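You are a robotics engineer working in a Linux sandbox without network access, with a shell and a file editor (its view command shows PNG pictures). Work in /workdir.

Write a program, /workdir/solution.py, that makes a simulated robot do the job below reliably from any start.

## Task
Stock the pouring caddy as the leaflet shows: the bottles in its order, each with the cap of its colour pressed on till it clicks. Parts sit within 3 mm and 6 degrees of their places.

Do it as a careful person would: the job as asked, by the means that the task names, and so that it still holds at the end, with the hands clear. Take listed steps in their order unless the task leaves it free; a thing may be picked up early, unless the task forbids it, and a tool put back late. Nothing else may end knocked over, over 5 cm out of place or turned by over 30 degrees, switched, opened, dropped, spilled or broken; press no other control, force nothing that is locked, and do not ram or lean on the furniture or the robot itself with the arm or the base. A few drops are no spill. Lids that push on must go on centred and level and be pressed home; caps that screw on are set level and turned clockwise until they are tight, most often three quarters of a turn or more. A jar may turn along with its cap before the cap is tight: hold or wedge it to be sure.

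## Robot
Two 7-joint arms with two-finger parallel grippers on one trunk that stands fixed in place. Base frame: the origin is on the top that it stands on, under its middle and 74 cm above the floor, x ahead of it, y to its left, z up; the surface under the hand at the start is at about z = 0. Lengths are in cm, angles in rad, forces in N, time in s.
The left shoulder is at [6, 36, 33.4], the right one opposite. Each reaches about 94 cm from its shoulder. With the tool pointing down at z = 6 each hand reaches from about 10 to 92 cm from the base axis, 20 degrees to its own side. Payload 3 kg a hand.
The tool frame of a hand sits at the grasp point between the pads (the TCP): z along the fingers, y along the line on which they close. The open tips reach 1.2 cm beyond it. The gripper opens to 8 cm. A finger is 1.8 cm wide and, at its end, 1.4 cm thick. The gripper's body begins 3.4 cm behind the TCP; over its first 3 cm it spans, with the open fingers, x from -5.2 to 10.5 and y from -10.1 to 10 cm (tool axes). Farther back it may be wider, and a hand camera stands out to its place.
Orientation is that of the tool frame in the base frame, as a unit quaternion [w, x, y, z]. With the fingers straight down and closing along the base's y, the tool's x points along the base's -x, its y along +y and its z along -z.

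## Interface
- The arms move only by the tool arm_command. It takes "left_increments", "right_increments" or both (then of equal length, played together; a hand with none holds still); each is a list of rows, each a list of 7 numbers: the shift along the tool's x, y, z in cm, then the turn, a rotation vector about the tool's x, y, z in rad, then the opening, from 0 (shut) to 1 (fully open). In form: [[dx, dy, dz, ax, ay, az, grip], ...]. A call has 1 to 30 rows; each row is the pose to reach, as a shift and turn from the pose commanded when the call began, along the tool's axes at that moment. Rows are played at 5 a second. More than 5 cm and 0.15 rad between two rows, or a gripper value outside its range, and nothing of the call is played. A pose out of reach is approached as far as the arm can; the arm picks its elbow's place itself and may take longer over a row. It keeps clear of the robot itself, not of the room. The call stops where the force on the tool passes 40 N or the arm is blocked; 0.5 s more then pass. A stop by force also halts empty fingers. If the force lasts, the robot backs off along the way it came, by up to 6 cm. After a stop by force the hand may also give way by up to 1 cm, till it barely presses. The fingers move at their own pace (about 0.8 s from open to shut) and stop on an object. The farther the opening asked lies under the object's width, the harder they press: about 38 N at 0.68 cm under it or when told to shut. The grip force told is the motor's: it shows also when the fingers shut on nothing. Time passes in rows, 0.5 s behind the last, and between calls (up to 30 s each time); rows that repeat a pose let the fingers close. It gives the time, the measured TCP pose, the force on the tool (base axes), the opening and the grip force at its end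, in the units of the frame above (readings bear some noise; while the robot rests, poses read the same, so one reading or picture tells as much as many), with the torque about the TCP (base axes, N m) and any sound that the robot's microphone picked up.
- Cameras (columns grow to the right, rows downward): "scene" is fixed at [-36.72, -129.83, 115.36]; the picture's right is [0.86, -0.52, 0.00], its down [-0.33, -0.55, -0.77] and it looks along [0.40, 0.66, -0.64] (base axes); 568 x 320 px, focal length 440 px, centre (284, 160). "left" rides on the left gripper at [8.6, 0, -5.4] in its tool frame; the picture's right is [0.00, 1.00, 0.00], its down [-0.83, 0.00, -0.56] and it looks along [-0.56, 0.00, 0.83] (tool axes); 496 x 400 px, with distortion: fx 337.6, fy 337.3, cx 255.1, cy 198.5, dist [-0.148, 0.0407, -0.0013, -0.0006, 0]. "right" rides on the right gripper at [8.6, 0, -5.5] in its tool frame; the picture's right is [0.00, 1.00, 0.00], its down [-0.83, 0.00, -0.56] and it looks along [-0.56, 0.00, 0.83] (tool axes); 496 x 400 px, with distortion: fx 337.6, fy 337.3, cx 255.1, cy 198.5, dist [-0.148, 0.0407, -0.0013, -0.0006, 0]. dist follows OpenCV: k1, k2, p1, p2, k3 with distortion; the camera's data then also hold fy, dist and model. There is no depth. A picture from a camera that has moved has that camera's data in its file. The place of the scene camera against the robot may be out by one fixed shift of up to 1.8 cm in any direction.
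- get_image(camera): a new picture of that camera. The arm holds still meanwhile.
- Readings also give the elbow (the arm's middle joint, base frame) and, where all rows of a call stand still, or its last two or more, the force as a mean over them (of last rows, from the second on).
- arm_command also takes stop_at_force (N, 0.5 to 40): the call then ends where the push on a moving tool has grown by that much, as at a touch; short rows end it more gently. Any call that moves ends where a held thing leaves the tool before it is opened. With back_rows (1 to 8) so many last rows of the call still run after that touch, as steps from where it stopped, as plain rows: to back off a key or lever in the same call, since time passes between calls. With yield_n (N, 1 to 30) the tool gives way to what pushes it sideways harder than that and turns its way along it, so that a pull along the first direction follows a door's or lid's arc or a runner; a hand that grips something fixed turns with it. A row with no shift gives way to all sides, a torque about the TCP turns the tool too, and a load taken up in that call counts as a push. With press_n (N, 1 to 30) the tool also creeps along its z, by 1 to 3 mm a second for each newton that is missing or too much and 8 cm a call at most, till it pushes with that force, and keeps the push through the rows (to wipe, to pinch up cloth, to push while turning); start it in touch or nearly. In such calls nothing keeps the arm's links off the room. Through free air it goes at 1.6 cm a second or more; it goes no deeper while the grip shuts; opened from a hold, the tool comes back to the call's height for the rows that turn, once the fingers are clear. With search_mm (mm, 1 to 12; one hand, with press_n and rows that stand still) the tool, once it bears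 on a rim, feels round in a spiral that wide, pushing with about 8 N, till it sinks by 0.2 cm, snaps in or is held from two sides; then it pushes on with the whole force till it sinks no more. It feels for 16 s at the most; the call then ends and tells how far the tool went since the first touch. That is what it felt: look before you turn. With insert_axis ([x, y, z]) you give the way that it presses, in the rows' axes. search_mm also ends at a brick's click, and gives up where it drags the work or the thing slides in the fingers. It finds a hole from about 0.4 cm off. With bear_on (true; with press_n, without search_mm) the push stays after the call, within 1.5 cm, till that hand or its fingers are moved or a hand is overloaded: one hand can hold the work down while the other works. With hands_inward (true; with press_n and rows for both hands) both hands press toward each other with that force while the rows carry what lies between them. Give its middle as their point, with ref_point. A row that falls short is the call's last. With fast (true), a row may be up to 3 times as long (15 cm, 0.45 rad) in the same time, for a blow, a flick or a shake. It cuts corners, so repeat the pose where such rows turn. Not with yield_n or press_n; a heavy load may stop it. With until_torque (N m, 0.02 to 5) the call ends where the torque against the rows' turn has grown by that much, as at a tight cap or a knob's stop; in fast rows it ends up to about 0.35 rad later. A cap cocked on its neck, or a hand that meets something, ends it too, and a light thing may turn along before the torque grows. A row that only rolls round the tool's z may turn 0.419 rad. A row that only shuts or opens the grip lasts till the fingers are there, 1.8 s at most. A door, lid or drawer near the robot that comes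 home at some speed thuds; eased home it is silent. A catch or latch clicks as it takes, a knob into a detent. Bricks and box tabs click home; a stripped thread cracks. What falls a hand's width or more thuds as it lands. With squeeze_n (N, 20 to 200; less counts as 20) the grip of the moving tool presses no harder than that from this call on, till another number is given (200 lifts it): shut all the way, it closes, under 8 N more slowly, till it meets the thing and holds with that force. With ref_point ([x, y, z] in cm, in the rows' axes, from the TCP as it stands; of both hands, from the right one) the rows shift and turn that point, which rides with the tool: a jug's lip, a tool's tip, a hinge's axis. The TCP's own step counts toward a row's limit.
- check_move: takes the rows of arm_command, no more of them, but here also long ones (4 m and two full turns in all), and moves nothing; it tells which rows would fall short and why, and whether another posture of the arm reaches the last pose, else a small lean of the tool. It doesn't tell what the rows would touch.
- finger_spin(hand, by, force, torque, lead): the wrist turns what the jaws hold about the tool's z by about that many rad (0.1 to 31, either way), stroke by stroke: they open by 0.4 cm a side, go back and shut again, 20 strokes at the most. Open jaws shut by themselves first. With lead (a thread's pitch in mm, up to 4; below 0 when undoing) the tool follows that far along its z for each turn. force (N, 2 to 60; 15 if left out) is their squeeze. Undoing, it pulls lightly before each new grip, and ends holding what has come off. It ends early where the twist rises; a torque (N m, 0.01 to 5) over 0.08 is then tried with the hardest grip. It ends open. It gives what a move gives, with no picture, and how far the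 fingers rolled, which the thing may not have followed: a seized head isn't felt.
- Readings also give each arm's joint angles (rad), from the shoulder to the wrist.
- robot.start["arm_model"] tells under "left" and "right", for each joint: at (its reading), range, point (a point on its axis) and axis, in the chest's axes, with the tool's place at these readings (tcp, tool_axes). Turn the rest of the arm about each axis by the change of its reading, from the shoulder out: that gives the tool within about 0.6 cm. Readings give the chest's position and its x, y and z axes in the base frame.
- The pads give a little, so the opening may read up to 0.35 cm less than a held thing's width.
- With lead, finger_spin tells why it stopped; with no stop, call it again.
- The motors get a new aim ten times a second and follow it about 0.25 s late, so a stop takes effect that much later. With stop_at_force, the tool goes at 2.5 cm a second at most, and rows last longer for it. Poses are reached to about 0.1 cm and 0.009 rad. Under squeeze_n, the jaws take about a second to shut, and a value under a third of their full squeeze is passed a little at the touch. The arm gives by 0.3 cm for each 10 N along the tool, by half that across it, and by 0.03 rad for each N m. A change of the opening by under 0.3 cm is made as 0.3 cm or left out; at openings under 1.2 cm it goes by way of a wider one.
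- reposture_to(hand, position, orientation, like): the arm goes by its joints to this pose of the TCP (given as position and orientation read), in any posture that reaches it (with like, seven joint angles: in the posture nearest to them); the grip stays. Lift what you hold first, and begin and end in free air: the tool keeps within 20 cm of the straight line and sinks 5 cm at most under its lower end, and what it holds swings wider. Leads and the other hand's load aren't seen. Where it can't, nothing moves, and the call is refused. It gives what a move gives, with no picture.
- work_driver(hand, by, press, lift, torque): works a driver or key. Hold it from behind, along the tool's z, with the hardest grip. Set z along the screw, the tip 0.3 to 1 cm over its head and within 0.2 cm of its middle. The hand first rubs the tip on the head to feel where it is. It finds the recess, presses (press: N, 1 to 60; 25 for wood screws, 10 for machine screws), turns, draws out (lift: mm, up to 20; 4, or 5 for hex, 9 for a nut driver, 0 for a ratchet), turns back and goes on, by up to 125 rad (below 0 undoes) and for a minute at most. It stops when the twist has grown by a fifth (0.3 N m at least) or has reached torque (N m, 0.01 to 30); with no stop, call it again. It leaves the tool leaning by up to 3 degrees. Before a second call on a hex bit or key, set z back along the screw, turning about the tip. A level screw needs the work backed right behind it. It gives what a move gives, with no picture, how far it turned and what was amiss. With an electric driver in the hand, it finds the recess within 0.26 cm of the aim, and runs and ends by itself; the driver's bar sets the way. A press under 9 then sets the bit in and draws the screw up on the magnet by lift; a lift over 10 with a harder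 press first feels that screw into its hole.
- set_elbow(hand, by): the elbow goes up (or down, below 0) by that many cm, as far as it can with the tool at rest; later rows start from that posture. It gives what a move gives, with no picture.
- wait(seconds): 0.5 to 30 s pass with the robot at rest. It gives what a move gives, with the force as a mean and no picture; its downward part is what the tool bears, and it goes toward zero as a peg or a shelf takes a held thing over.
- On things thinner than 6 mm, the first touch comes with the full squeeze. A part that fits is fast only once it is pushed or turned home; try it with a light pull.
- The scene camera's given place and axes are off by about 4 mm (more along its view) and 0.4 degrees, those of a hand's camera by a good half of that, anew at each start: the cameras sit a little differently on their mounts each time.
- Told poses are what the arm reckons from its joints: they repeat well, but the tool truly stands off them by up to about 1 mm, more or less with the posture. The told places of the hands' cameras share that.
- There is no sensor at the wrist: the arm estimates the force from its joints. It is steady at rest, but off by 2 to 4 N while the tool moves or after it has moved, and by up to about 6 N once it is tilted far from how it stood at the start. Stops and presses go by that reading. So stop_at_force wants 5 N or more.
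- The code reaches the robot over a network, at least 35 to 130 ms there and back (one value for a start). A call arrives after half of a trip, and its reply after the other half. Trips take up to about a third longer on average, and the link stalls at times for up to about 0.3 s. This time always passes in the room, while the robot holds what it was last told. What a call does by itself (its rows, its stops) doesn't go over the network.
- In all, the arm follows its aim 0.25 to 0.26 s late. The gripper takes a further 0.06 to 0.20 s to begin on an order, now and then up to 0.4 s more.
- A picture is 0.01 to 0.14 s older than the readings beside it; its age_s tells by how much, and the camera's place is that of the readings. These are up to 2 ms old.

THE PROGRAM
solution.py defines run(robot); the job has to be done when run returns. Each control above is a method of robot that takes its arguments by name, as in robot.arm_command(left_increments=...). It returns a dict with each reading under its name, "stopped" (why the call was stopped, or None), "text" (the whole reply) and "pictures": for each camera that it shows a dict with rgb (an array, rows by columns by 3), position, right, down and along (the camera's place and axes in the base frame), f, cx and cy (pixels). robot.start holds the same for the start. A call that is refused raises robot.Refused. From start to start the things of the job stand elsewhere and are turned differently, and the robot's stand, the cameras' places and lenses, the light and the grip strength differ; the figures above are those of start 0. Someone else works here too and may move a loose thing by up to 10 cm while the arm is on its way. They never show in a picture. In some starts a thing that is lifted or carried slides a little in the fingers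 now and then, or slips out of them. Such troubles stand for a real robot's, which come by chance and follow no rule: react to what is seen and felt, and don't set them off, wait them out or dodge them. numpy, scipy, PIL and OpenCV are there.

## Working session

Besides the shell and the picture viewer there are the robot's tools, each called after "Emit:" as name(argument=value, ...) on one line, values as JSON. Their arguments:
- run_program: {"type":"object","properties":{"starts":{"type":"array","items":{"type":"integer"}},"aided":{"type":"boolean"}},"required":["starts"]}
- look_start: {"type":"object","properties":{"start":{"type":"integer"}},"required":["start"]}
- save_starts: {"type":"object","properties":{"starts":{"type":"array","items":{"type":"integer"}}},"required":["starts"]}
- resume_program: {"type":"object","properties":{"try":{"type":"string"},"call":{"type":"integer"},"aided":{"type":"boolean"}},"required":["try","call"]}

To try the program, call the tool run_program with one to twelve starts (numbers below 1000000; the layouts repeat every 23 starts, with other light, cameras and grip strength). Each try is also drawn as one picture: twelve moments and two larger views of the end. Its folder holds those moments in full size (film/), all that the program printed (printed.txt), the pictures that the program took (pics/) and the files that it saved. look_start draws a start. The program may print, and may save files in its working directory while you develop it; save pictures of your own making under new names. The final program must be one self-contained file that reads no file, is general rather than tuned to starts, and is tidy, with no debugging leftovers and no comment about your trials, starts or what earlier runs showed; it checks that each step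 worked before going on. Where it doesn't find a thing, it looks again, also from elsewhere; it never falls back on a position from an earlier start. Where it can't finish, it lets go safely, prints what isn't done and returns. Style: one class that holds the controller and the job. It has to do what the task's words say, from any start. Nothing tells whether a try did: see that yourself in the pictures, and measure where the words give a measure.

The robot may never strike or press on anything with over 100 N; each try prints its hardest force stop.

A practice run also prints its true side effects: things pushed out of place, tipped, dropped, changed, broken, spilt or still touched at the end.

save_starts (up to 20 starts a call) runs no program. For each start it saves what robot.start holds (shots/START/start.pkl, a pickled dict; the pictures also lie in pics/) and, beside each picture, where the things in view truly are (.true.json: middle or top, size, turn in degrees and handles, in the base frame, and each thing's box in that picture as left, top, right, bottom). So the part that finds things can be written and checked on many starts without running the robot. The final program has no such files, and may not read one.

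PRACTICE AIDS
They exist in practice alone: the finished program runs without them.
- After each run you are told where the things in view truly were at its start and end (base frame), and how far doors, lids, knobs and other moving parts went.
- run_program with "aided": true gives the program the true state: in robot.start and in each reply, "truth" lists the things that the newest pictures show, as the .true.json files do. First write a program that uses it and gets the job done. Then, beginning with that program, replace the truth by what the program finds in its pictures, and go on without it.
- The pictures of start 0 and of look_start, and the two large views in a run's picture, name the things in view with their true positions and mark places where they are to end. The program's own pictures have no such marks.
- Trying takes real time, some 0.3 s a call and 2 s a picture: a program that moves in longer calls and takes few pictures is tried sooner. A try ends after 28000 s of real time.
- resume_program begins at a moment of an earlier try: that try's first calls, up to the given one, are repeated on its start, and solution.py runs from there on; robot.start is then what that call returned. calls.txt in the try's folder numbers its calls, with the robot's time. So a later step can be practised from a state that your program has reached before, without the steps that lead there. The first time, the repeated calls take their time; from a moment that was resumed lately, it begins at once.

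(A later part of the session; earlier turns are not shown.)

View /workdir/pics/m.png

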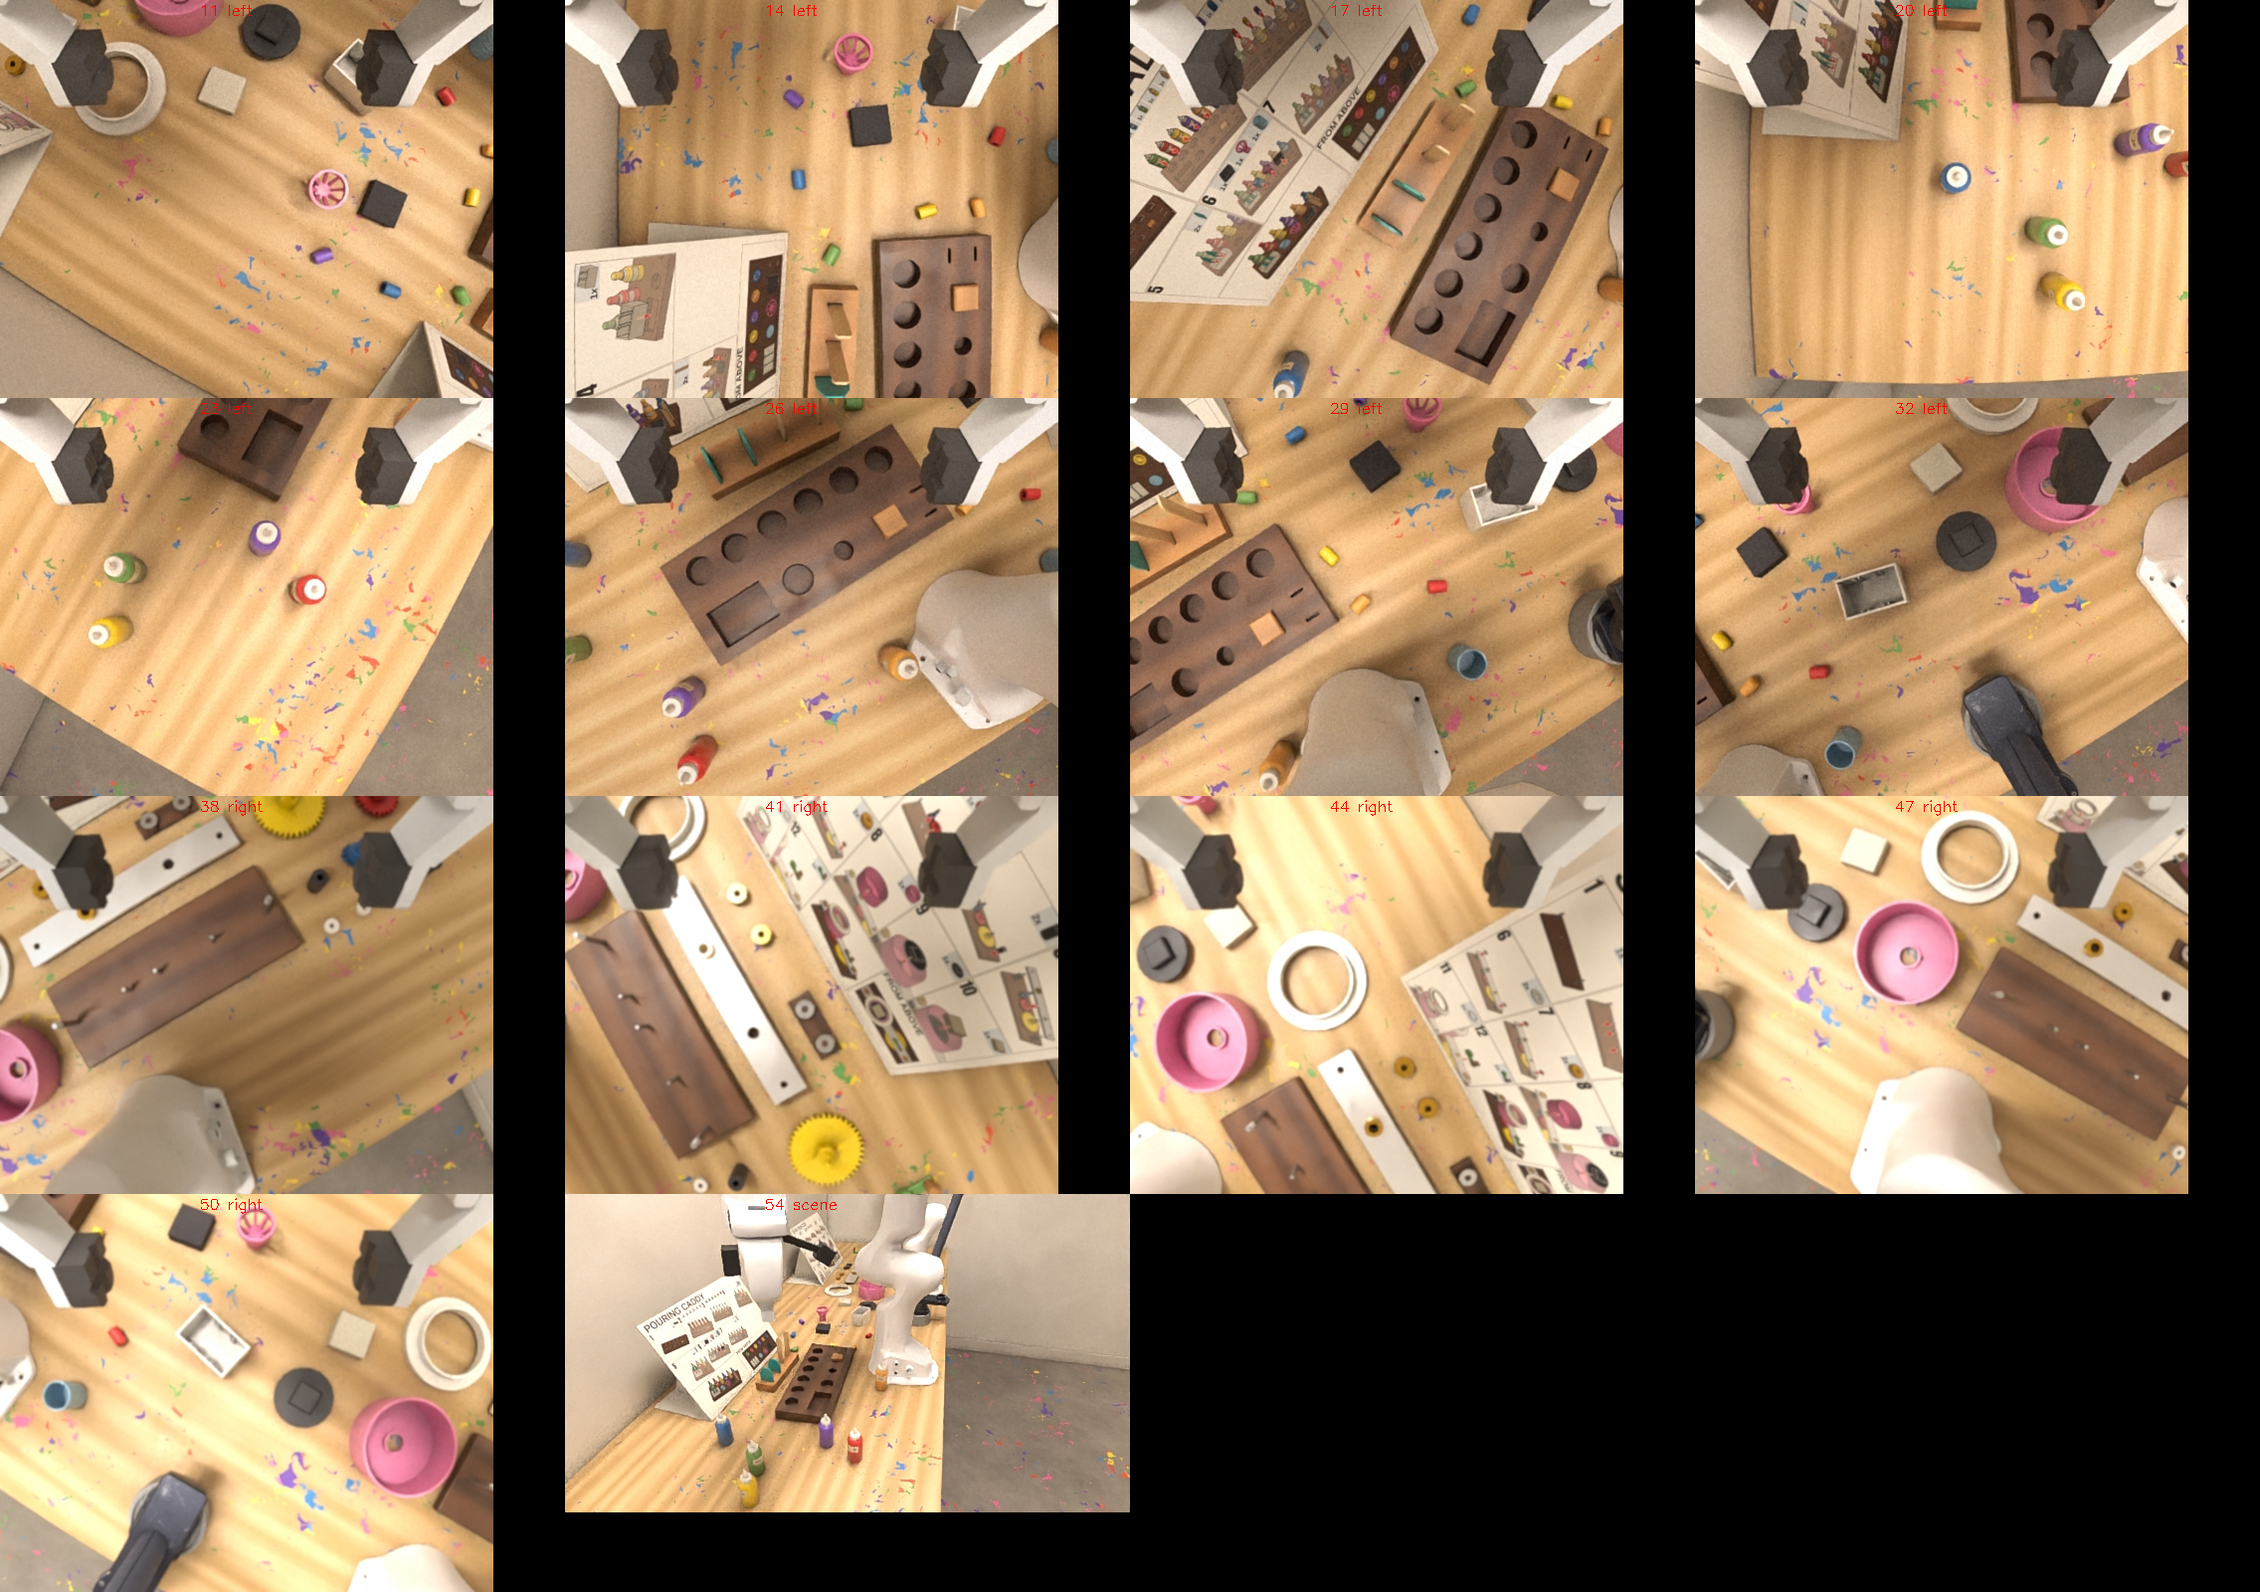

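Emit:
run_program(starts=[1,2,3,4,5,6,7,8,10,11,12], aided=true)

```text
start 1: the program crashed; ended at 18 s after 13 calls; force stops 0; side effects: none; picture: runs/008_start1/film.png
truly, at the start (base frame, cm): pouring caddy middle [30.9, -0.4, 2.1], turned -91.0 degrees; red paint bottle middle [47.4, 25.4, 4.9], turned 62.0 degrees; orange paint bottle middle [44.5, 37.0, 4.9], turned -86.0 degrees; green paint bottle middle [30.8, 23.0, 4.9], turned 165.0 degrees; purple paint bottle middle [48.1, 14.4, 4.9], turned 165.0 degrees; split cup middle [32.3, -25.5, 2.5], turned -130.0 degrees; cup divider middle [45.0, 7.4, 3.8], turned -76.0 degrees; paint stirrer middle [47.4, -2.1, 6.3], turned 14.0 degrees; cup divider middle [46.3, 2.5, 3.8], turned -76.0 degrees; paint stirrer middle [48.7, -7.0, 6.3], turned 14.0 degrees; measuring cup middle [31.5, -34.3, 2.4], turned 84.0 degrees; flower strainer middle [19.8, -43.1, 2.7], turned -74.0 degrees; small black canvas middle [41.7, -24.7, 0.9], turned -90.0 degrees; red spout cap middle [37.6, -49.0, 0.9], turned -101.0 degrees; orange spout cap middle [47.9, -14.5, 0.9], turned -1.0 degrees; yellow spout cap middle [19.1, -19.8, 0.9], turned 24.0 degrees
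truly, at the end (base frame, cm): pouring caddy middle [30.9, -0.4, 2.1], turned -91.0 degrees; red paint bottle middle [47.4, 25.4, 4.9], turned 62.0 degrees; orange paint bottle middle [44.5, 37.0, 4.9], turned -86.0 degrees; green paint bottle middle [30.8, 23.0, 4.9], turned 165.0 degrees; purple paint bottle middle [48.1, 14.4, 4.9], turned 165.0 degrees; split cup middle [32.3, -25.5, 2.5], turned -130.0 degrees; cup divider middle [45.0, 7.4, 3.8], turned -76.0 degrees; paint stirrer middle [47.4, -2.1, 6.3], turned 14.0 degrees; cup divider middle [46.3, 2.5, 3.8], turned -76.0 degrees; paint stirrer middle [48.7, -7.0, 6.3], turned 14.0 degrees; measuring cup middle [31.5, -34.3, 2.4], turned 84.0 degrees; flower strainer middle [19.8, -43.1, 2.7], turned -74.0 degrees; small black canvas middle [41.7, -24.7, 0.9], turned -90.0 degrees; red spout cap middle [37.6, -49.0, 0.9], turned -101.0 degrees; orange spout cap middle [47.9, -14.5, 0.9], turned -1.0 degrees; yellow spout cap middle [19.1, -19.8, 0.9], turned 24.0 degrees
  [13] t=17.8 STOP reposture_to: stopped (left hand): the arm was blocked (hand on something outside); the commanded pose is now the measured one
Traceback (most recent call last):
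  File "solution.py", line 441, in run
    try: Dev(rec).go()
         ~~~~~~~~~~~^^
  File "solution.py", line 435, in go
    for x,y in [(44,0),(44,27),(44,54),(44,81),(16,81),(20,54),(20,27),(18,0)]: self.view('left',(x,y,0),45)
                                                                                ~~~~~~~~~^^^^^^^^^^^^^^^^^^^
  File "solution.py", line 429, in view
    self.travel(hand,q)
    ~~~~~~~~~~~^^^^^^^^
  File "solution.py", line 383, in travel
    raise Setback(stopped)
<run_path>.Setback: stopped (left hand): the arm was blocked (hand on something outside); the commanded pose is now the measured one

start 2: the program ran to its end; ended at 70 s after 54 calls; force stops 0; side effects: none; picture: runs/008_start2/film.png
truly, at the start (base frame, cm): pouring caddy middle [31.1, 48.1, 2.1], turned -92.0 degrees; red paint bottle middle [38.2, 77.1, 4.9], turned -12.0 degrees; orange paint bottle middle [45.7, 77.3, 4.9], turned -180.0 degrees; yellow paint bottle middle [41.5, 83.8, 4.9], turned -146.0 degrees; green paint bottle middle [27.0, 76.6, 4.9], turned -26.0 degrees; blue paint bottle middle [43.7, 67.7, 4.9], turned -48.0 degrees; purple paint bottle middle [13.7, 74.2, 4.9], turned 131.0 degrees; split cup middle [43.7, 14.2, 2.5], turned -119.0 degrees; cup divider middle [44.7, 55.4, 3.8], turned -85.0 degrees; paint stirrer middle [45.6, 45.7, 6.3], turned 5.0 degrees; cup divider middle [45.1, 50.5, 3.8], turned -85.0 degrees; paint stirrer middle [46.0, 40.7, 6.3], turned 5.0 degrees; measuring cup middle [8.1, 12.0, 2.4], turned -166.0 degrees; flower strainer middle [31.5, 21.9, 2.7], turned -104.0 degrees; small black canvas middle [49.3, 32.4, 0.9], turned 175.0 degrees; orange spout cap middle [33.2, 5.5,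 0.9], turned -27.0 degrees
truly, at the end (base frame, cm): pouring caddy middle [31.1, 48.1, 2.1], turned -92.0 degrees; red paint bottle middle [38.2, 77.1, 4.9], turned -12.0 degrees; orange paint bottle middle [45.7, 77.3, 4.9], turned -180.0 degrees; yellow paint bottle middle [41.5, 83.8, 4.9], turned -146.0 degrees; green paint bottle middle [27.0, 76.6, 4.9], turned -26.0 degrees; blue paint bottle middle [43.7, 67.7, 4.9], turned -48.0 degrees; split cup middle [43.7, 14.2, 2.5], turned -119.0 degrees; cup divider middle [44.7, 55.4, 3.8], turned -85.0 degrees; paint stirrer middle [45.6, 45.7, 6.3], turned 5.0 degrees; cup divider middle [45.1, 50.5, 3.8], turned -85.0 degrees; paint stirrer middle [46.0, 40.7, 6.3], turned 5.0 degrees; measuring cup middle [8.1, 12.0, 2.4], turned -166.0 degrees; flower strainer middle [31.5, 21.9, 2.7], turned -104.0 degrees; small black canvas middle [49.3, 32.4, 0.9], turned 175.0 degrees; orange spout cap middle [33.2, 5.5, 0.9], turned -27.0 degrees; yellow spout cap middle [54.7, 19.6, 0.9], turned -142.0 degrees

start 3: the program ran to its end; ended at 66 s after 54 calls; force stops 0; side effects: none; picture: runs/008_start3/film.png
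truly, at the start (base frame, cm): pouring caddy middle [30.8, 36.8, 2.1], turned -90.0 degrees; red paint bottle middle [18.5, 34.1, 4.9], turned 135.0 degrees; orange paint bottle middle [6.6, 52.9, 4.9], turned 54.0 degrees; yellow paint bottle middle [43.9, 56.6, 4.9], turned 69.0 degrees; green paint bottle middle [29.5, 71.3, 4.9], turned 109.0 degrees; blue paint bottle middle [52.4, 68.3, 4.9], turned 175.0 degrees; split cup middle [43.5, -7.9, 2.5], turned -19.0 degrees; cup divider middle [44.0, 44.5, 3.8], turned -90.0 degrees; paint stirrer middle [44.0, 34.7, 6.3], turned 0.0 degrees; cup divider middle [44.0, 39.5, 3.8], turned -90.0 degrees; paint stirrer middle [44.0, 29.7, 6.3], turned 0.0 degrees; measuring cup middle [50.2, 3.1, 2.4], turned 13.0 degrees; flower strainer middle [9.8, 20.0, 2.7], turned 77.0 degrees; small black canvas middle [34.8, 10.5, 0.9], turned -20.0 degrees; red spout cap middle [44.0, 22.8, 0.9], turned 161.0 degrees; orange spout cap middle [41.9, 14.4, 0.9], turned 91.0 degrees
truly, at the end (base frame, cm): pouring caddy middle [30.8, 36.8, 2.1], turned -90.0 degrees; red paint bottle middle [18.5, 34.1, 4.9], turned 135.0 degrees; orange paint bottle middle [6.6, 52.9, 4.9], turned 54.0 degrees; yellow paint bottle middle [43.9, 56.6, 4.9], turned 69.0 degrees; blue paint bottle middle [52.4, 68.3, 4.9], turned 175.0 degrees; split cup middle [43.5, -7.9, 2.5], turned -19.0 degrees; cup divider middle [44.0, 44.5, 3.8], turned -90.0 degrees; paint stirrer middle [44.0, 34.7, 6.3], turned 0.0 degrees; cup divider middle [44.0, 39.5, 3.8], turned -90.0 degrees; paint stirrer middle [44.0, 29.7, 6.3], turned 0.0 degrees; measuring cup middle [50.2, 3.1, 2.4], turned 13.0 degrees; flower strainer middle [9.8, 20.0, 2.7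], turned 77.0 degrees; small black canvas middle [34.8, 10.5, 0.9], turned -20.0 degrees; red spout cap middle [44.0, 22.8, 0.9], turned 161.0 degrees; orange spout cap middle [41.9, 14.4, 0.9], turned 91.0 degrees; yellow spout cap middle [12.9, 5.3, 0.9], turned 26.0 degrees

start 4: the program ran to its end; ended at 67 s after 54 calls; force stops 0; side effects: none; picture: runs/008_start4/film.png
truly, at the start (base frame, cm): pouring caddy middle [30.5, 26.1, 2.1], turned -95.0 degrees; red paint bottle middle [44.8, 60.7, 4.9], turned 131.0 degrees; orange paint bottle middle [45.7, 69.5, 4.9], turned 157.0 degrees; yellow paint bottle middle [24.5, 50.6, 4.9], turned -39.0 degrees; green paint bottle middle [34.6, 48.8, 4.9], turned -92.0 degrees; blue paint bottle middle [16.7, 50.4, 4.9], turned 155.0 degrees; purple paint bottle middle [11.1, 60.2, 4.9], turned -132.0 degrees; split cup middle [38.0, -9.6, 2.5], turned -107.0 degrees; cup divider middle [46.9, 37.0, 3.8], turned -89.0 degrees; paint stirrer middle [47.0, 27.2, 6.3], turned 1.0 degrees; cup divider middle [46.9, 32.0, 3.8], turned -89.0 degrees; paint stirrer middle [47.1, 22.2, 6.3], turned 1.0 degrees; measuring cup middle [25.7, 1.9, 2.4], turned 10.0 degrees; flower strainer middle [61.0, 0.5, 2.7], turned 81.0 degrees; small black canvas middle [46.8, 13.8, 0.9], turned -148.0 degrees; red spout cap middle [20.7, -7.0, 0.9], turned -128.0 degrees
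truly, at the end (base frame, cm): pouring caddy middle [30.5, 26.1, 2.1], turned -95.0 degrees; yellow paint bottle middle [24.5, 50.6, 4.9], turned -39.0 degrees; blue paint bottle middle [16.7, 50.4, 4.9], turned 155.0 degrees; purple paint bottle middle [11.1, 60.2, 4.9], turned -132.0 degrees; split cup middle [38.0, -9.6, 2.5], turned -107.0 degrees; paint stirrer middle [47.1, 22.2, 6.3], turned 1.0 degrees; measuring cup middle [25.7, 1.9, 2.4], turned 10.0 degrees; small black canvas middle [46.8, 13.8, 0.9], turned -148.0 degrees; red spout cap middle [20.7, -7.0, 0.9], turned -128.0 degrees; orange spout cap middle [43.7, 4.7, 0.9], turned 92.0 degrees; green spout cap middle [47.2, -7.7, 0.9], turned 106.0 degrees; blue spout cap middle [14.7, 24.2, 0.9], turned 159.0 degrees; purple spout cap middle [32.8, -1.6, 0.9], turned -171.0 degrees; small gear middle [30.0, -97.5, 3.0], turned -90.0 degrees

start 5: the program ran to its end; ended at 67 s after 52 calls; force stops 0; side effects: none; picture: runs/008_start5/film.png
truly, at the start (base frame, cm): pouring caddy middle [19.4, 9.5, 2.1], turned 71.0 degrees; red paint bottle middle [40.0, 22.5, 4.9], turned 41.0 degrees; orange paint bottle middle [39.9, 49.4, 4.9], turned 165.0 degrees; yellow paint bottle middle [24.1, 47.2, 4.9], turned 29.0 degrees; green paint bottle middle [44.0, 32.8, 4.9], turned 95.0 degrees; blue paint bottle middle [35.4, 43.1, 4.9], turned 148.0 degrees; purple paint bottle middle [47.2, 20.3, 4.9], turned -59.0 degrees; split cup middle [49.4, -28.1, 2.5], turned -167.0 degrees; cup divider middle [47.6, 12.1, 3.8], turned -90.0 degrees; paint stirrer middle [47.6, 2.3, 6.3], turned 0.0 degrees; cup divider middle [47.6, 7.1, 3.8], turned -90.0 degrees; paint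 stirrer middle [47.5, -2.7, 6.3], turned 0.0 degrees; measuring cup middle [49.5, -17.9, 2.4], turned 30.0 degrees; flower strainer middle [37.6, -7.9, 2.7], turned 175.0 degrees; small black canvas middle [32.0, -20.5, 0.9], turned 64.0 degrees; red spout cap middle [38.2, 1.8, 0.9], turned -100.0 degrees
truly, at the end (base frame, cm): pouring caddy middle [19.4, 9.5, 2.1], turned 71.0 degrees; red paint bottle middle [40.0, 22.5, 4.9], turned 41.0 degrees; orange paint bottle middle [39.9, 49.4, 4.9], turned 165.0 degrees; yellow paint bottle middle [24.1, 47.2, 4.9], turned 29.0 degrees; green paint bottle middle [44.0, 32.8, 4.9], turned 95.0 degrees; blue paint bottle middle [35.4, 43.1, 4.9], turned 148.0 degrees; purple paint bottle middle [47.2, 20.3, 4.9], turned -59.0 degrees; split cup middle [49.4, -28.1, 2.5], turned -167.0 degrees; cup divider middle [47.6, 12.1, 3.8], turned -90.0 degrees; paint stirrer middle [47.6, 2.3, 6.3], turned 0.0 degrees; cup divider middle [47.6, 7.1, 3.8], turned -90.0 degrees; paint stirrer middle [47.5, -2.7, 6.3], turned 0.0 degrees; measuring cup middle [49.5, -17.9, 2.4], turned 30.0 degrees; flower strainer middle [37.6, -7.9, 2.7], turned 175.0 degrees; small black canvas middle [32.0, -20.5, 0.9], turned 64.0 degrees; red spout cap middle [38.2, 1.8, 0.9], turned -100.0 degrees

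start 6: the program ran to its end; ended at 67 s after 52 calls; force stops 0; side effects: none; picture: runs/008_start6/film.png
truly, at the start (base frame, cm): pouring caddy middle [31.0, 17.0, 2.1], turned -90.0 degrees; red paint bottle middle [24.6, 43.1, 4.9], turned 9.0 degrees; orange paint bottle middle [18.0, 42.3, 4.9], turned -131.0 degrees; yellow paint bottle middle [35.9, 40.2, 4.9], turned -12.0 degrees; green paint bottle middle [52.6, 46.5, 4.9], turned 42.0 degrees; blue paint bottle middle [35.1, 57.2, 4.9], turned 49.0 degrees; purple paint bottle middle [46.2, 46.8, 4.9], turned 10.0 degrees; split cup middle [28.0, -12.3, 2.5], turned -166.0 degrees; cup divider middle [47.6, 25.5, 3.8], turned -102.0 degrees; paint stirrer middle [45.6, 16.0, 6.3], turned -12.0 degrees; cup divider middle [46.6, 20.7, 3.8], turned -102.0 degrees; paint stirrer middle [44.5, 11.1, 6.3], turned -12.0 degrees; measuring cup middle [23.7, -28.8, 2.4], turned 51.0 degrees; flower strainer middle [44.7, 2.3, 2.7], turned 46.0 degrees; small black canvas middle [53.1, -27.2, 0.9], turned -70.0 degrees; red spout cap middle [19.2, 16.3, 0.9], turned 142.0 degrees
truly, at the end (base frame, cm): pouring caddy middle [31.0, 17.0, 2.1], turned -90.0 degrees; red paint bottle middle [24.6, 43.1, 4.9], turned 9.0 degrees; yellow paint bottle middle [35.9, 40.2, 4.9], turned -12.0 degrees; green paint bottle middle [52.6, 46.5, 4.9], turned 42.0 degrees; blue paint bottle middle [35.1, 57.2, 4.9], turned 49.0 degrees; purple paint bottle middle [46.2, 46.8, 4.9], turned 10.0 degrees; split cup middle [28.0, -12.3, 2.5], turned -166.0 degrees; cup divider middle [47.6, 25.5, 3.8], turned -102.0 degrees; paint stirrer middle [45.6, 16.0, 6.3], turned -12.0 degrees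; cup divider middle [46.6, 20.7, 3.8], turned -102.0 degrees; paint stirrer middle [44.5, 11.1, 6.3], turned -12.0 degrees; measuring cup middle [23.7, -28.8, 2.4], turned 51.0 degrees; flower strainer middle [44.7, 2.3, 2.7], turned 46.0 degrees; small black canvas middle [53.1, -27.2, 0.9], turned -70.0 degrees; red spout cap middle [19.2, 16.3, 0.9], turned 142.0 degrees; orange spout cap middle [19.0, 3.5, 0.9], turned 118.0 degrees

start 7: the program ran to its end; ended at 66 s after 54 calls; force stops 0; side effects: none; picture: runs/008_start7/film.png
truly, at the start (base frame, cm): pouring caddy middle [29.0, 14.3, 2.1], turned -92.0 degrees; red paint bottle middle [31.8, 37.9, 4.9], turned 86.0 degrees; orange paint bottle middle [24.9, 53.4, 4.9], turned -63.0 degrees; yellow paint bottle middle [49.5, 35.8, 4.9], turned 63.0 degrees; green paint bottle middle [7.3, 20.8, 4.9], turned 156.0 degrees; blue paint bottle middle [41.3, 36.6, 4.9], turned 19.0 degrees; purple paint bottle middle [36.3, 49.3, 4.9], turned 45.0 degrees; split cup middle [25.7, -11.4, 2.5], turned -119.0 degrees; cup divider middle [45.5, 24.2, 3.8], turned -87.0 degrees; paint stirrer middle [45.9, 14.4, 6.3], turned 3.0 degrees; cup divider middle [45.7, 19.2, 3.8], turned -87.0 degrees; measuring cup middle [34.9, -21.5, 2.4], turned -63.0 degrees; flower strainer middle [54.4, -9.9, 2.7], turned 79.0 degrees; small black canvas middle [42.6, -0.1, 0.9], turned 90.0 degrees; red spout cap middle [50.1, -4.3, 0.9], turned -15.0 degrees; orange spout cap middle [9.8, 9.3, 0.9], turned 107.0 degrees
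truly, at the end (base frame, cm): pouring caddy middle [29.0, 14.3, 2.1], turned -92.0 degrees; red paint bottle middle [31.8, 37.9, 4.9], turned 86.0 degrees; orange paint bottle middle [24.9, 53.4, 4.9], turned -63.0 degrees; yellow paint bottle middle [49.5, 35.8, 4.9], turned 63.0 degrees; green paint bottle middle [7.3, 20.8, 4.9], turned 156.0 degrees; blue paint bottle middle [41.3, 36.6, 4.9], turned 19.0 degrees; purple paint bottle middle [36.3, 49.3, 4.9], turned 45.0 degrees; split cup middle [25.7, -11.4, 2.5], turned -119.0 degrees; cup divider middle [45.5, 24.2, 3.8], turned -87.0 degrees; paint stirrer middle [45.9, 14.4, 6.3], turned 3.0 degrees; cup divider middle [45.7, 19.2, 3.8], turned -87.0 degrees; paint stirrer middle [46.1, 9.4, 6.3], turned 3.0 degrees; measuring cup middle [34.9, -21.5, 2.4], turned -63.0 degrees; flower strainer middle [54.4, -9.9, 2.7], turned 79.0 degrees; small black canvas middle [42.6, -0.1, 0.9], turned 90.0 degrees; red spout cap middle [50.1, -4.3, 0.9], turned -15.0 degrees

start 8: the program ran to its end; ended at 69 s after 52 calls; force stops 0; side effects: none; picture: runs/008_start8/film.png
truly, at the start (base frame, cm): pouring caddy middle [22.1, 8.5, 2.1], turned -113.0 degrees; red paint bottle middle [29.6, 46.3, 4.9], turned -75.0 degrees; orange paint bottle middle [49.0, 40.9, 4.9], turned -29.0 degrees; yellow paint bottle middle [41.9, 30.1, 4.9], turned -47.0 degrees; green paint bottle middle [41.9, 37.4, 4.9], turned 70.0 degrees; blue paint bottle middle [18.9, 34.7, 4.9], turned -102.0 degrees; purple paint bottle middle [40.7, 21.1, 4.9], turned -119.0 degrees; cup divider middle [47.6, 13.5, 3.8], turned -86.0 degrees; paint stirrer middle [48.4, 3.7, 6.3], turned 4.0 degrees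; cup divider middle [48.0, 8.5, 3.8], turned -86.0 degrees; paint stirrer middle [48.8, -1.3, 6.3], turned 4.0 degrees; measuring cup middle [40.0, -0.3, 2.4], turned -174.0 degrees; flower strainer middle [28.5, -24.4, 2.7], turned -130.0 degrees; red spout cap middle [44.0, -9.9, 0.9], turned -143.0 degrees; orange spout cap middle [39.9, -16.5, 0.9], turned 53.0 degrees; yellow spout cap middle [40.4, -28.4, 0.9], turned 120.0 degrees
truly, at the end (base frame, cm): pouring caddy middle [22.1, 8.5, 2.1], turned -113.0 degrees; red paint bottle middle [29.6, 46.3, 4.9], turned -75.0 degrees; orange paint bottle middle [49.0, 40.9, 4.9], turned -29.0 degrees; yellow paint bottle middle [41.9, 30.1, 4.9], turned -47.0 degrees; green paint bottle middle [41.9, 37.4, 4.9], turned 70.0 degrees; blue paint bottle middle [18.9, 34.7, 4.9], turned -102.0 degrees; purple paint bottle middle [40.7, 21.1, 4.9], turned -119.0 degrees; split cup middle [20.8, -36.4, 2.5], turned -130.0 degrees; cup divider middle [47.6, 13.5, 3.8], turned -86.0 degrees; paint stirrer middle [48.4, 3.7, 6.3], turned 4.0 degrees; cup divider middle [48.0, 8.5, 3.8], turned -86.0 degrees; paint stirrer middle [48.8, -1.3, 6.3], turned 4.0 degrees; measuring cup middle [40.0, -0.3, 2.4], turned -174.0 degrees; flower strainer middle [28.5, -24.4, 2.7], turned -130.0 degrees; small black canvas middle [8.8, -21.6, 0.9], turned 112.0 degrees; red spout cap middle [44.0, -9.9, 0.9], turned -143.0 degrees

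start 10: the program ran to its end; ended at 65 s after 53 calls; force stops 0; side effects: none; picture: runs/008_start10/film.png
truly, at the start (base frame, cm): pouring caddy middle [29.2, 12.0, 2.1], turned -91.0 degrees; red paint bottle middle [26.4, 35.3, 4.9], turned -122.0 degrees; orange paint bottle middle [40.7, 47.8, 4.9], turned 9.0 degrees; yellow paint bottle middle [57.8, 54.4, 4.9], turned 102.0 degrees; green paint bottle middle [36.7, 40.9, 4.9], turned 108.0 degrees; blue paint bottle middle [28.0, 58.6, 4.9], turned -6.0 degrees; purple paint bottle middle [43.0, 32.6, 4.9], turned 4.0 degrees; split cup middle [39.5, -26.8, 2.5], turned 115.0 degrees; cup divider middle [43.6, 22.9, 3.8], turned -85.0 degrees; paint stirrer middle [44.4, 13.1, 6.3], turned 5.0 degrees; cup divider middle [44.0, 17.9, 3.8], turned -85.0 degrees; paint stirrer middle [44.9, 8.1, 6.3], turned 5.0 degrees; measuring cup middle [10.3, 4.2, 2.4], turned -87.0 degrees; flower strainer middle [43.4, 0.9, 2.7], turned 85.0 degrees; small black canvas middle [47.0, -13.2, 0.9], turned -13.0 degrees; red spout cap middle [14.3, -16.4, 0.9], turned -122.0 degrees
truly, at the end (base frame, cm): pouring caddy middle [29.2, 12.0, 2.1], turned -91.0 degrees; red paint bottle middle [26.4, 35.3, 4.9], turned -122.0 degrees; orange paint bottle middle [40.7, 47.8, 4.9], turned 9.0 degrees; yellow paint bottle middle [57.8, 54.4, 4.9], turned 102.0 degrees; green paint bottle middle [36.7, 40.9, 4.9], turned 108.0 degrees; blue paint bottle middle [28.0, 58.6, 4.9], turned -6.0 degrees; purple paint bottle middle [43.0, 32.6, 4.9], turned 4.0 degrees; split cup middle [39.5, -26.8, 2.5], turned 115.0 degrees; cup divider middle [43.6, 22.9, 3.8], turned -85.0 degrees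; paint stirrer middle [44.4, 13.1, 6.3], turned 5.0 degrees; cup divider middle [44.0, 17.9, 3.8], turned -85.0 degrees; paint stirrer middle [44.9, 8.1, 6.3], turned 5.0 degrees; measuring cup middle [10.3, 4.2, 2.4], turned -87.0 degrees; flower strainer middle [43.4, 0.9, 2.7], turned 85.0 degrees; small black canvas middle [47.0, -13.2, 0.9], turned -13.0 degrees; red spout cap middle [14.3, -16.4, 0.9], turned -122.0 degrees

start 11: the program ran to its end; ended at 64 s after 52 calls; force stops 0; side effects: none; picture: runs/008_start11/film.png
truly, at the start (base frame, cm): pouring caddy middle [30.8, -6.4, 2.1], turned -94.0 degrees; red paint bottle middle [35.7, 32.4, 4.9], turned 73.0 degrees; orange paint bottle middle [20.3, 25.8, 4.9], turned 125.0 degrees; yellow paint bottle middle [42.4, 33.4, 4.9], turned -8.0 degrees; green paint bottle middle [32.0, 41.1, 4.9], turned 155.0 degrees; blue paint bottle middle [16.6, 12.1, 4.9], turned 180.0 degrees; purple paint bottle middle [31.3, 25.8, 4.9], turned 51.0 degrees; split cup middle [53.5, -32.5, 2.5], turned 103.0 degrees; cup divider middle [48.9, 6.5, 3.8], turned -100.0 degrees; paint stirrer middle [47.2, -3.1, 6.3], turned -10.0 degrees; cup divider middle [48.1, 1.6, 3.8], turned -100.0 degrees; paint stirrer middle [46.3, -8.0, 6.3], turned -10.0 degrees; measuring cup middle [23.5, -35.9, 2.4], turned -24.0 degrees; flower strainer middle [35.2, -30.8, 2.7], turned 120.0 degrees; small black canvas middle [46.0, -22.1, 0.9], turned -124.0 degrees; red spout cap middle [15.0, -3.8, 0.9], turned 60.0 degrees
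truly, at the end (base frame, cm): pouring caddy middle [30.8, -6.4, 2.1], turned -94.0 degrees; red paint bottle middle [35.7, 32.4, 4.9], turned 73.0 degrees; orange paint bottle middle [20.3, 25.8, 4.9], turned 125.0 degrees; yellow paint bottle middle [42.4, 33.4, 4.9], turned -8.0 degrees; green paint bottle middle [32.0, 41.1, 4.9], turned 155.0 degrees; blue paint bottle middle [16.6, 12.1, 4.9], turned 180.0 degrees; purple paint bottle middle [31.3, 25.8, 4.9], turned 51.0 degrees; split cup middle [53.5, -32.5, 2.5], turned 103.0 degrees; cup divider middle [48.9, 6.5, 3.8], turned -100.0 degrees; paint stirrer middle [47.2, -3.1, 6.3], turned -10.0 degrees; cup divider middle [48.1, 1.6, 3.8], turned -100.0 degrees; paint stirrer middle [46.3, -8.0, 6.3], turned -10.0 degrees; measuring cup middle [23.5, -35.9, 2.4], turned -24.0 degrees; flower strainer middle [35.2, -30.8, 2.7], turned 120.0 degrees; small black canvas middle [46.0, -22.1, 0.9], turned -124.0 degrees; red spout cap middle [15.0, -3.8, 0.9], turned 60.0 degrees

start 12: the program ran to its end; ended at 70 s after 53 calls; force stops 0; side effects: none; picture: runs/008_start12/film.png
truly, at the start (base frame, cm): pouring caddy middle [31.0, 17.0, 2.1], turned -90.0 degrees; red paint bottle middle [33.1, 50.2, 4.9], turned 122.0 degrees; orange paint bottle middle [47.9, 48.6, 4.9], turned -41.0 degrees; yellow paint bottle middle [14.9, 50.6, 4.9], turned -1.0 degrees; green paint bottle middle [29.7, 58.7, 4.9], turned 144.0 degrees; blue paint bottle middle [43.1, 37.1, 4.9], turned -32.0 degrees; purple paint bottle middle [20.8, 40.1, 4.9], turned 41.0 degrees; split cup middle [38.2, -16.1, 2.5], turned 63.0 degrees; cup divider middle [44.9, 23.2, 3.8], turned -91.0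 degrees; paint stirrer middle [44.7, 13.4, 6.3], turned -1.0 degrees; cup divider middle [44.8, 18.2, 3.8], turned -91.0 degrees; paint stirrer middle [44.7, 8.4, 6.3], turned -1.0 degrees; measuring cup middle [23.5, -16.5, 2.4], turned -115.0 degrees; flower strainer middle [39.5, -29.7, 2.7], turned -177.0 degrees; red spout cap middle [61.4, -14.6, 0.9], turned 179.0 degrees; orange spout cap middle [28.9, -25.7, 0.9], turned 40.0 degrees
truly, at the end (base frame, cm): pouring caddy middle [31.0, 17.0, 2.1], turned -90.0 degrees; red paint bottle middle [33.1, 50.2, 4.9], turned 122.0 degrees; orange paint bottle middle [47.9, 48.6, 4.9], turned -41.0 degrees; yellow paint bottle middle [14.9, 50.6, 4.9], turned -1.0 degrees; green paint bottle middle [29.7, 58.7, 4.9], turned 144.0 degrees; blue paint bottle middle [43.1, 37.1, 4.9], turned -32.0 degrees; purple paint bottle middle [20.8, 40.1, 4.9], turned 41.0 degrees; split cup middle [38.2, -16.1, 2.5], turned 63.0 degrees; cup divider middle [44.9, 23.2, 3.8], turned -91.0 degrees; paint stirrer middle [44.7, 13.4, 6.3], turned -1.0 degrees; cup divider middle [44.8, 18.2, 3.8], turned -91.0 degrees; paint stirrer middle [44.7, 8.4, 6.3], turned -1.0 degrees; measuring cup middle [23.5, -16.5, 2.4], turned -115.0 degrees; flower strainer middle [39.5, -29.7, 2.7], turned -177.0 degrees; small black canvas middle [14.4, -17.7, 0.9], turned 163.0 degrees; orange spout cap middle [28.9, -25.7, 0.9], turned 40.0 degrees
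```

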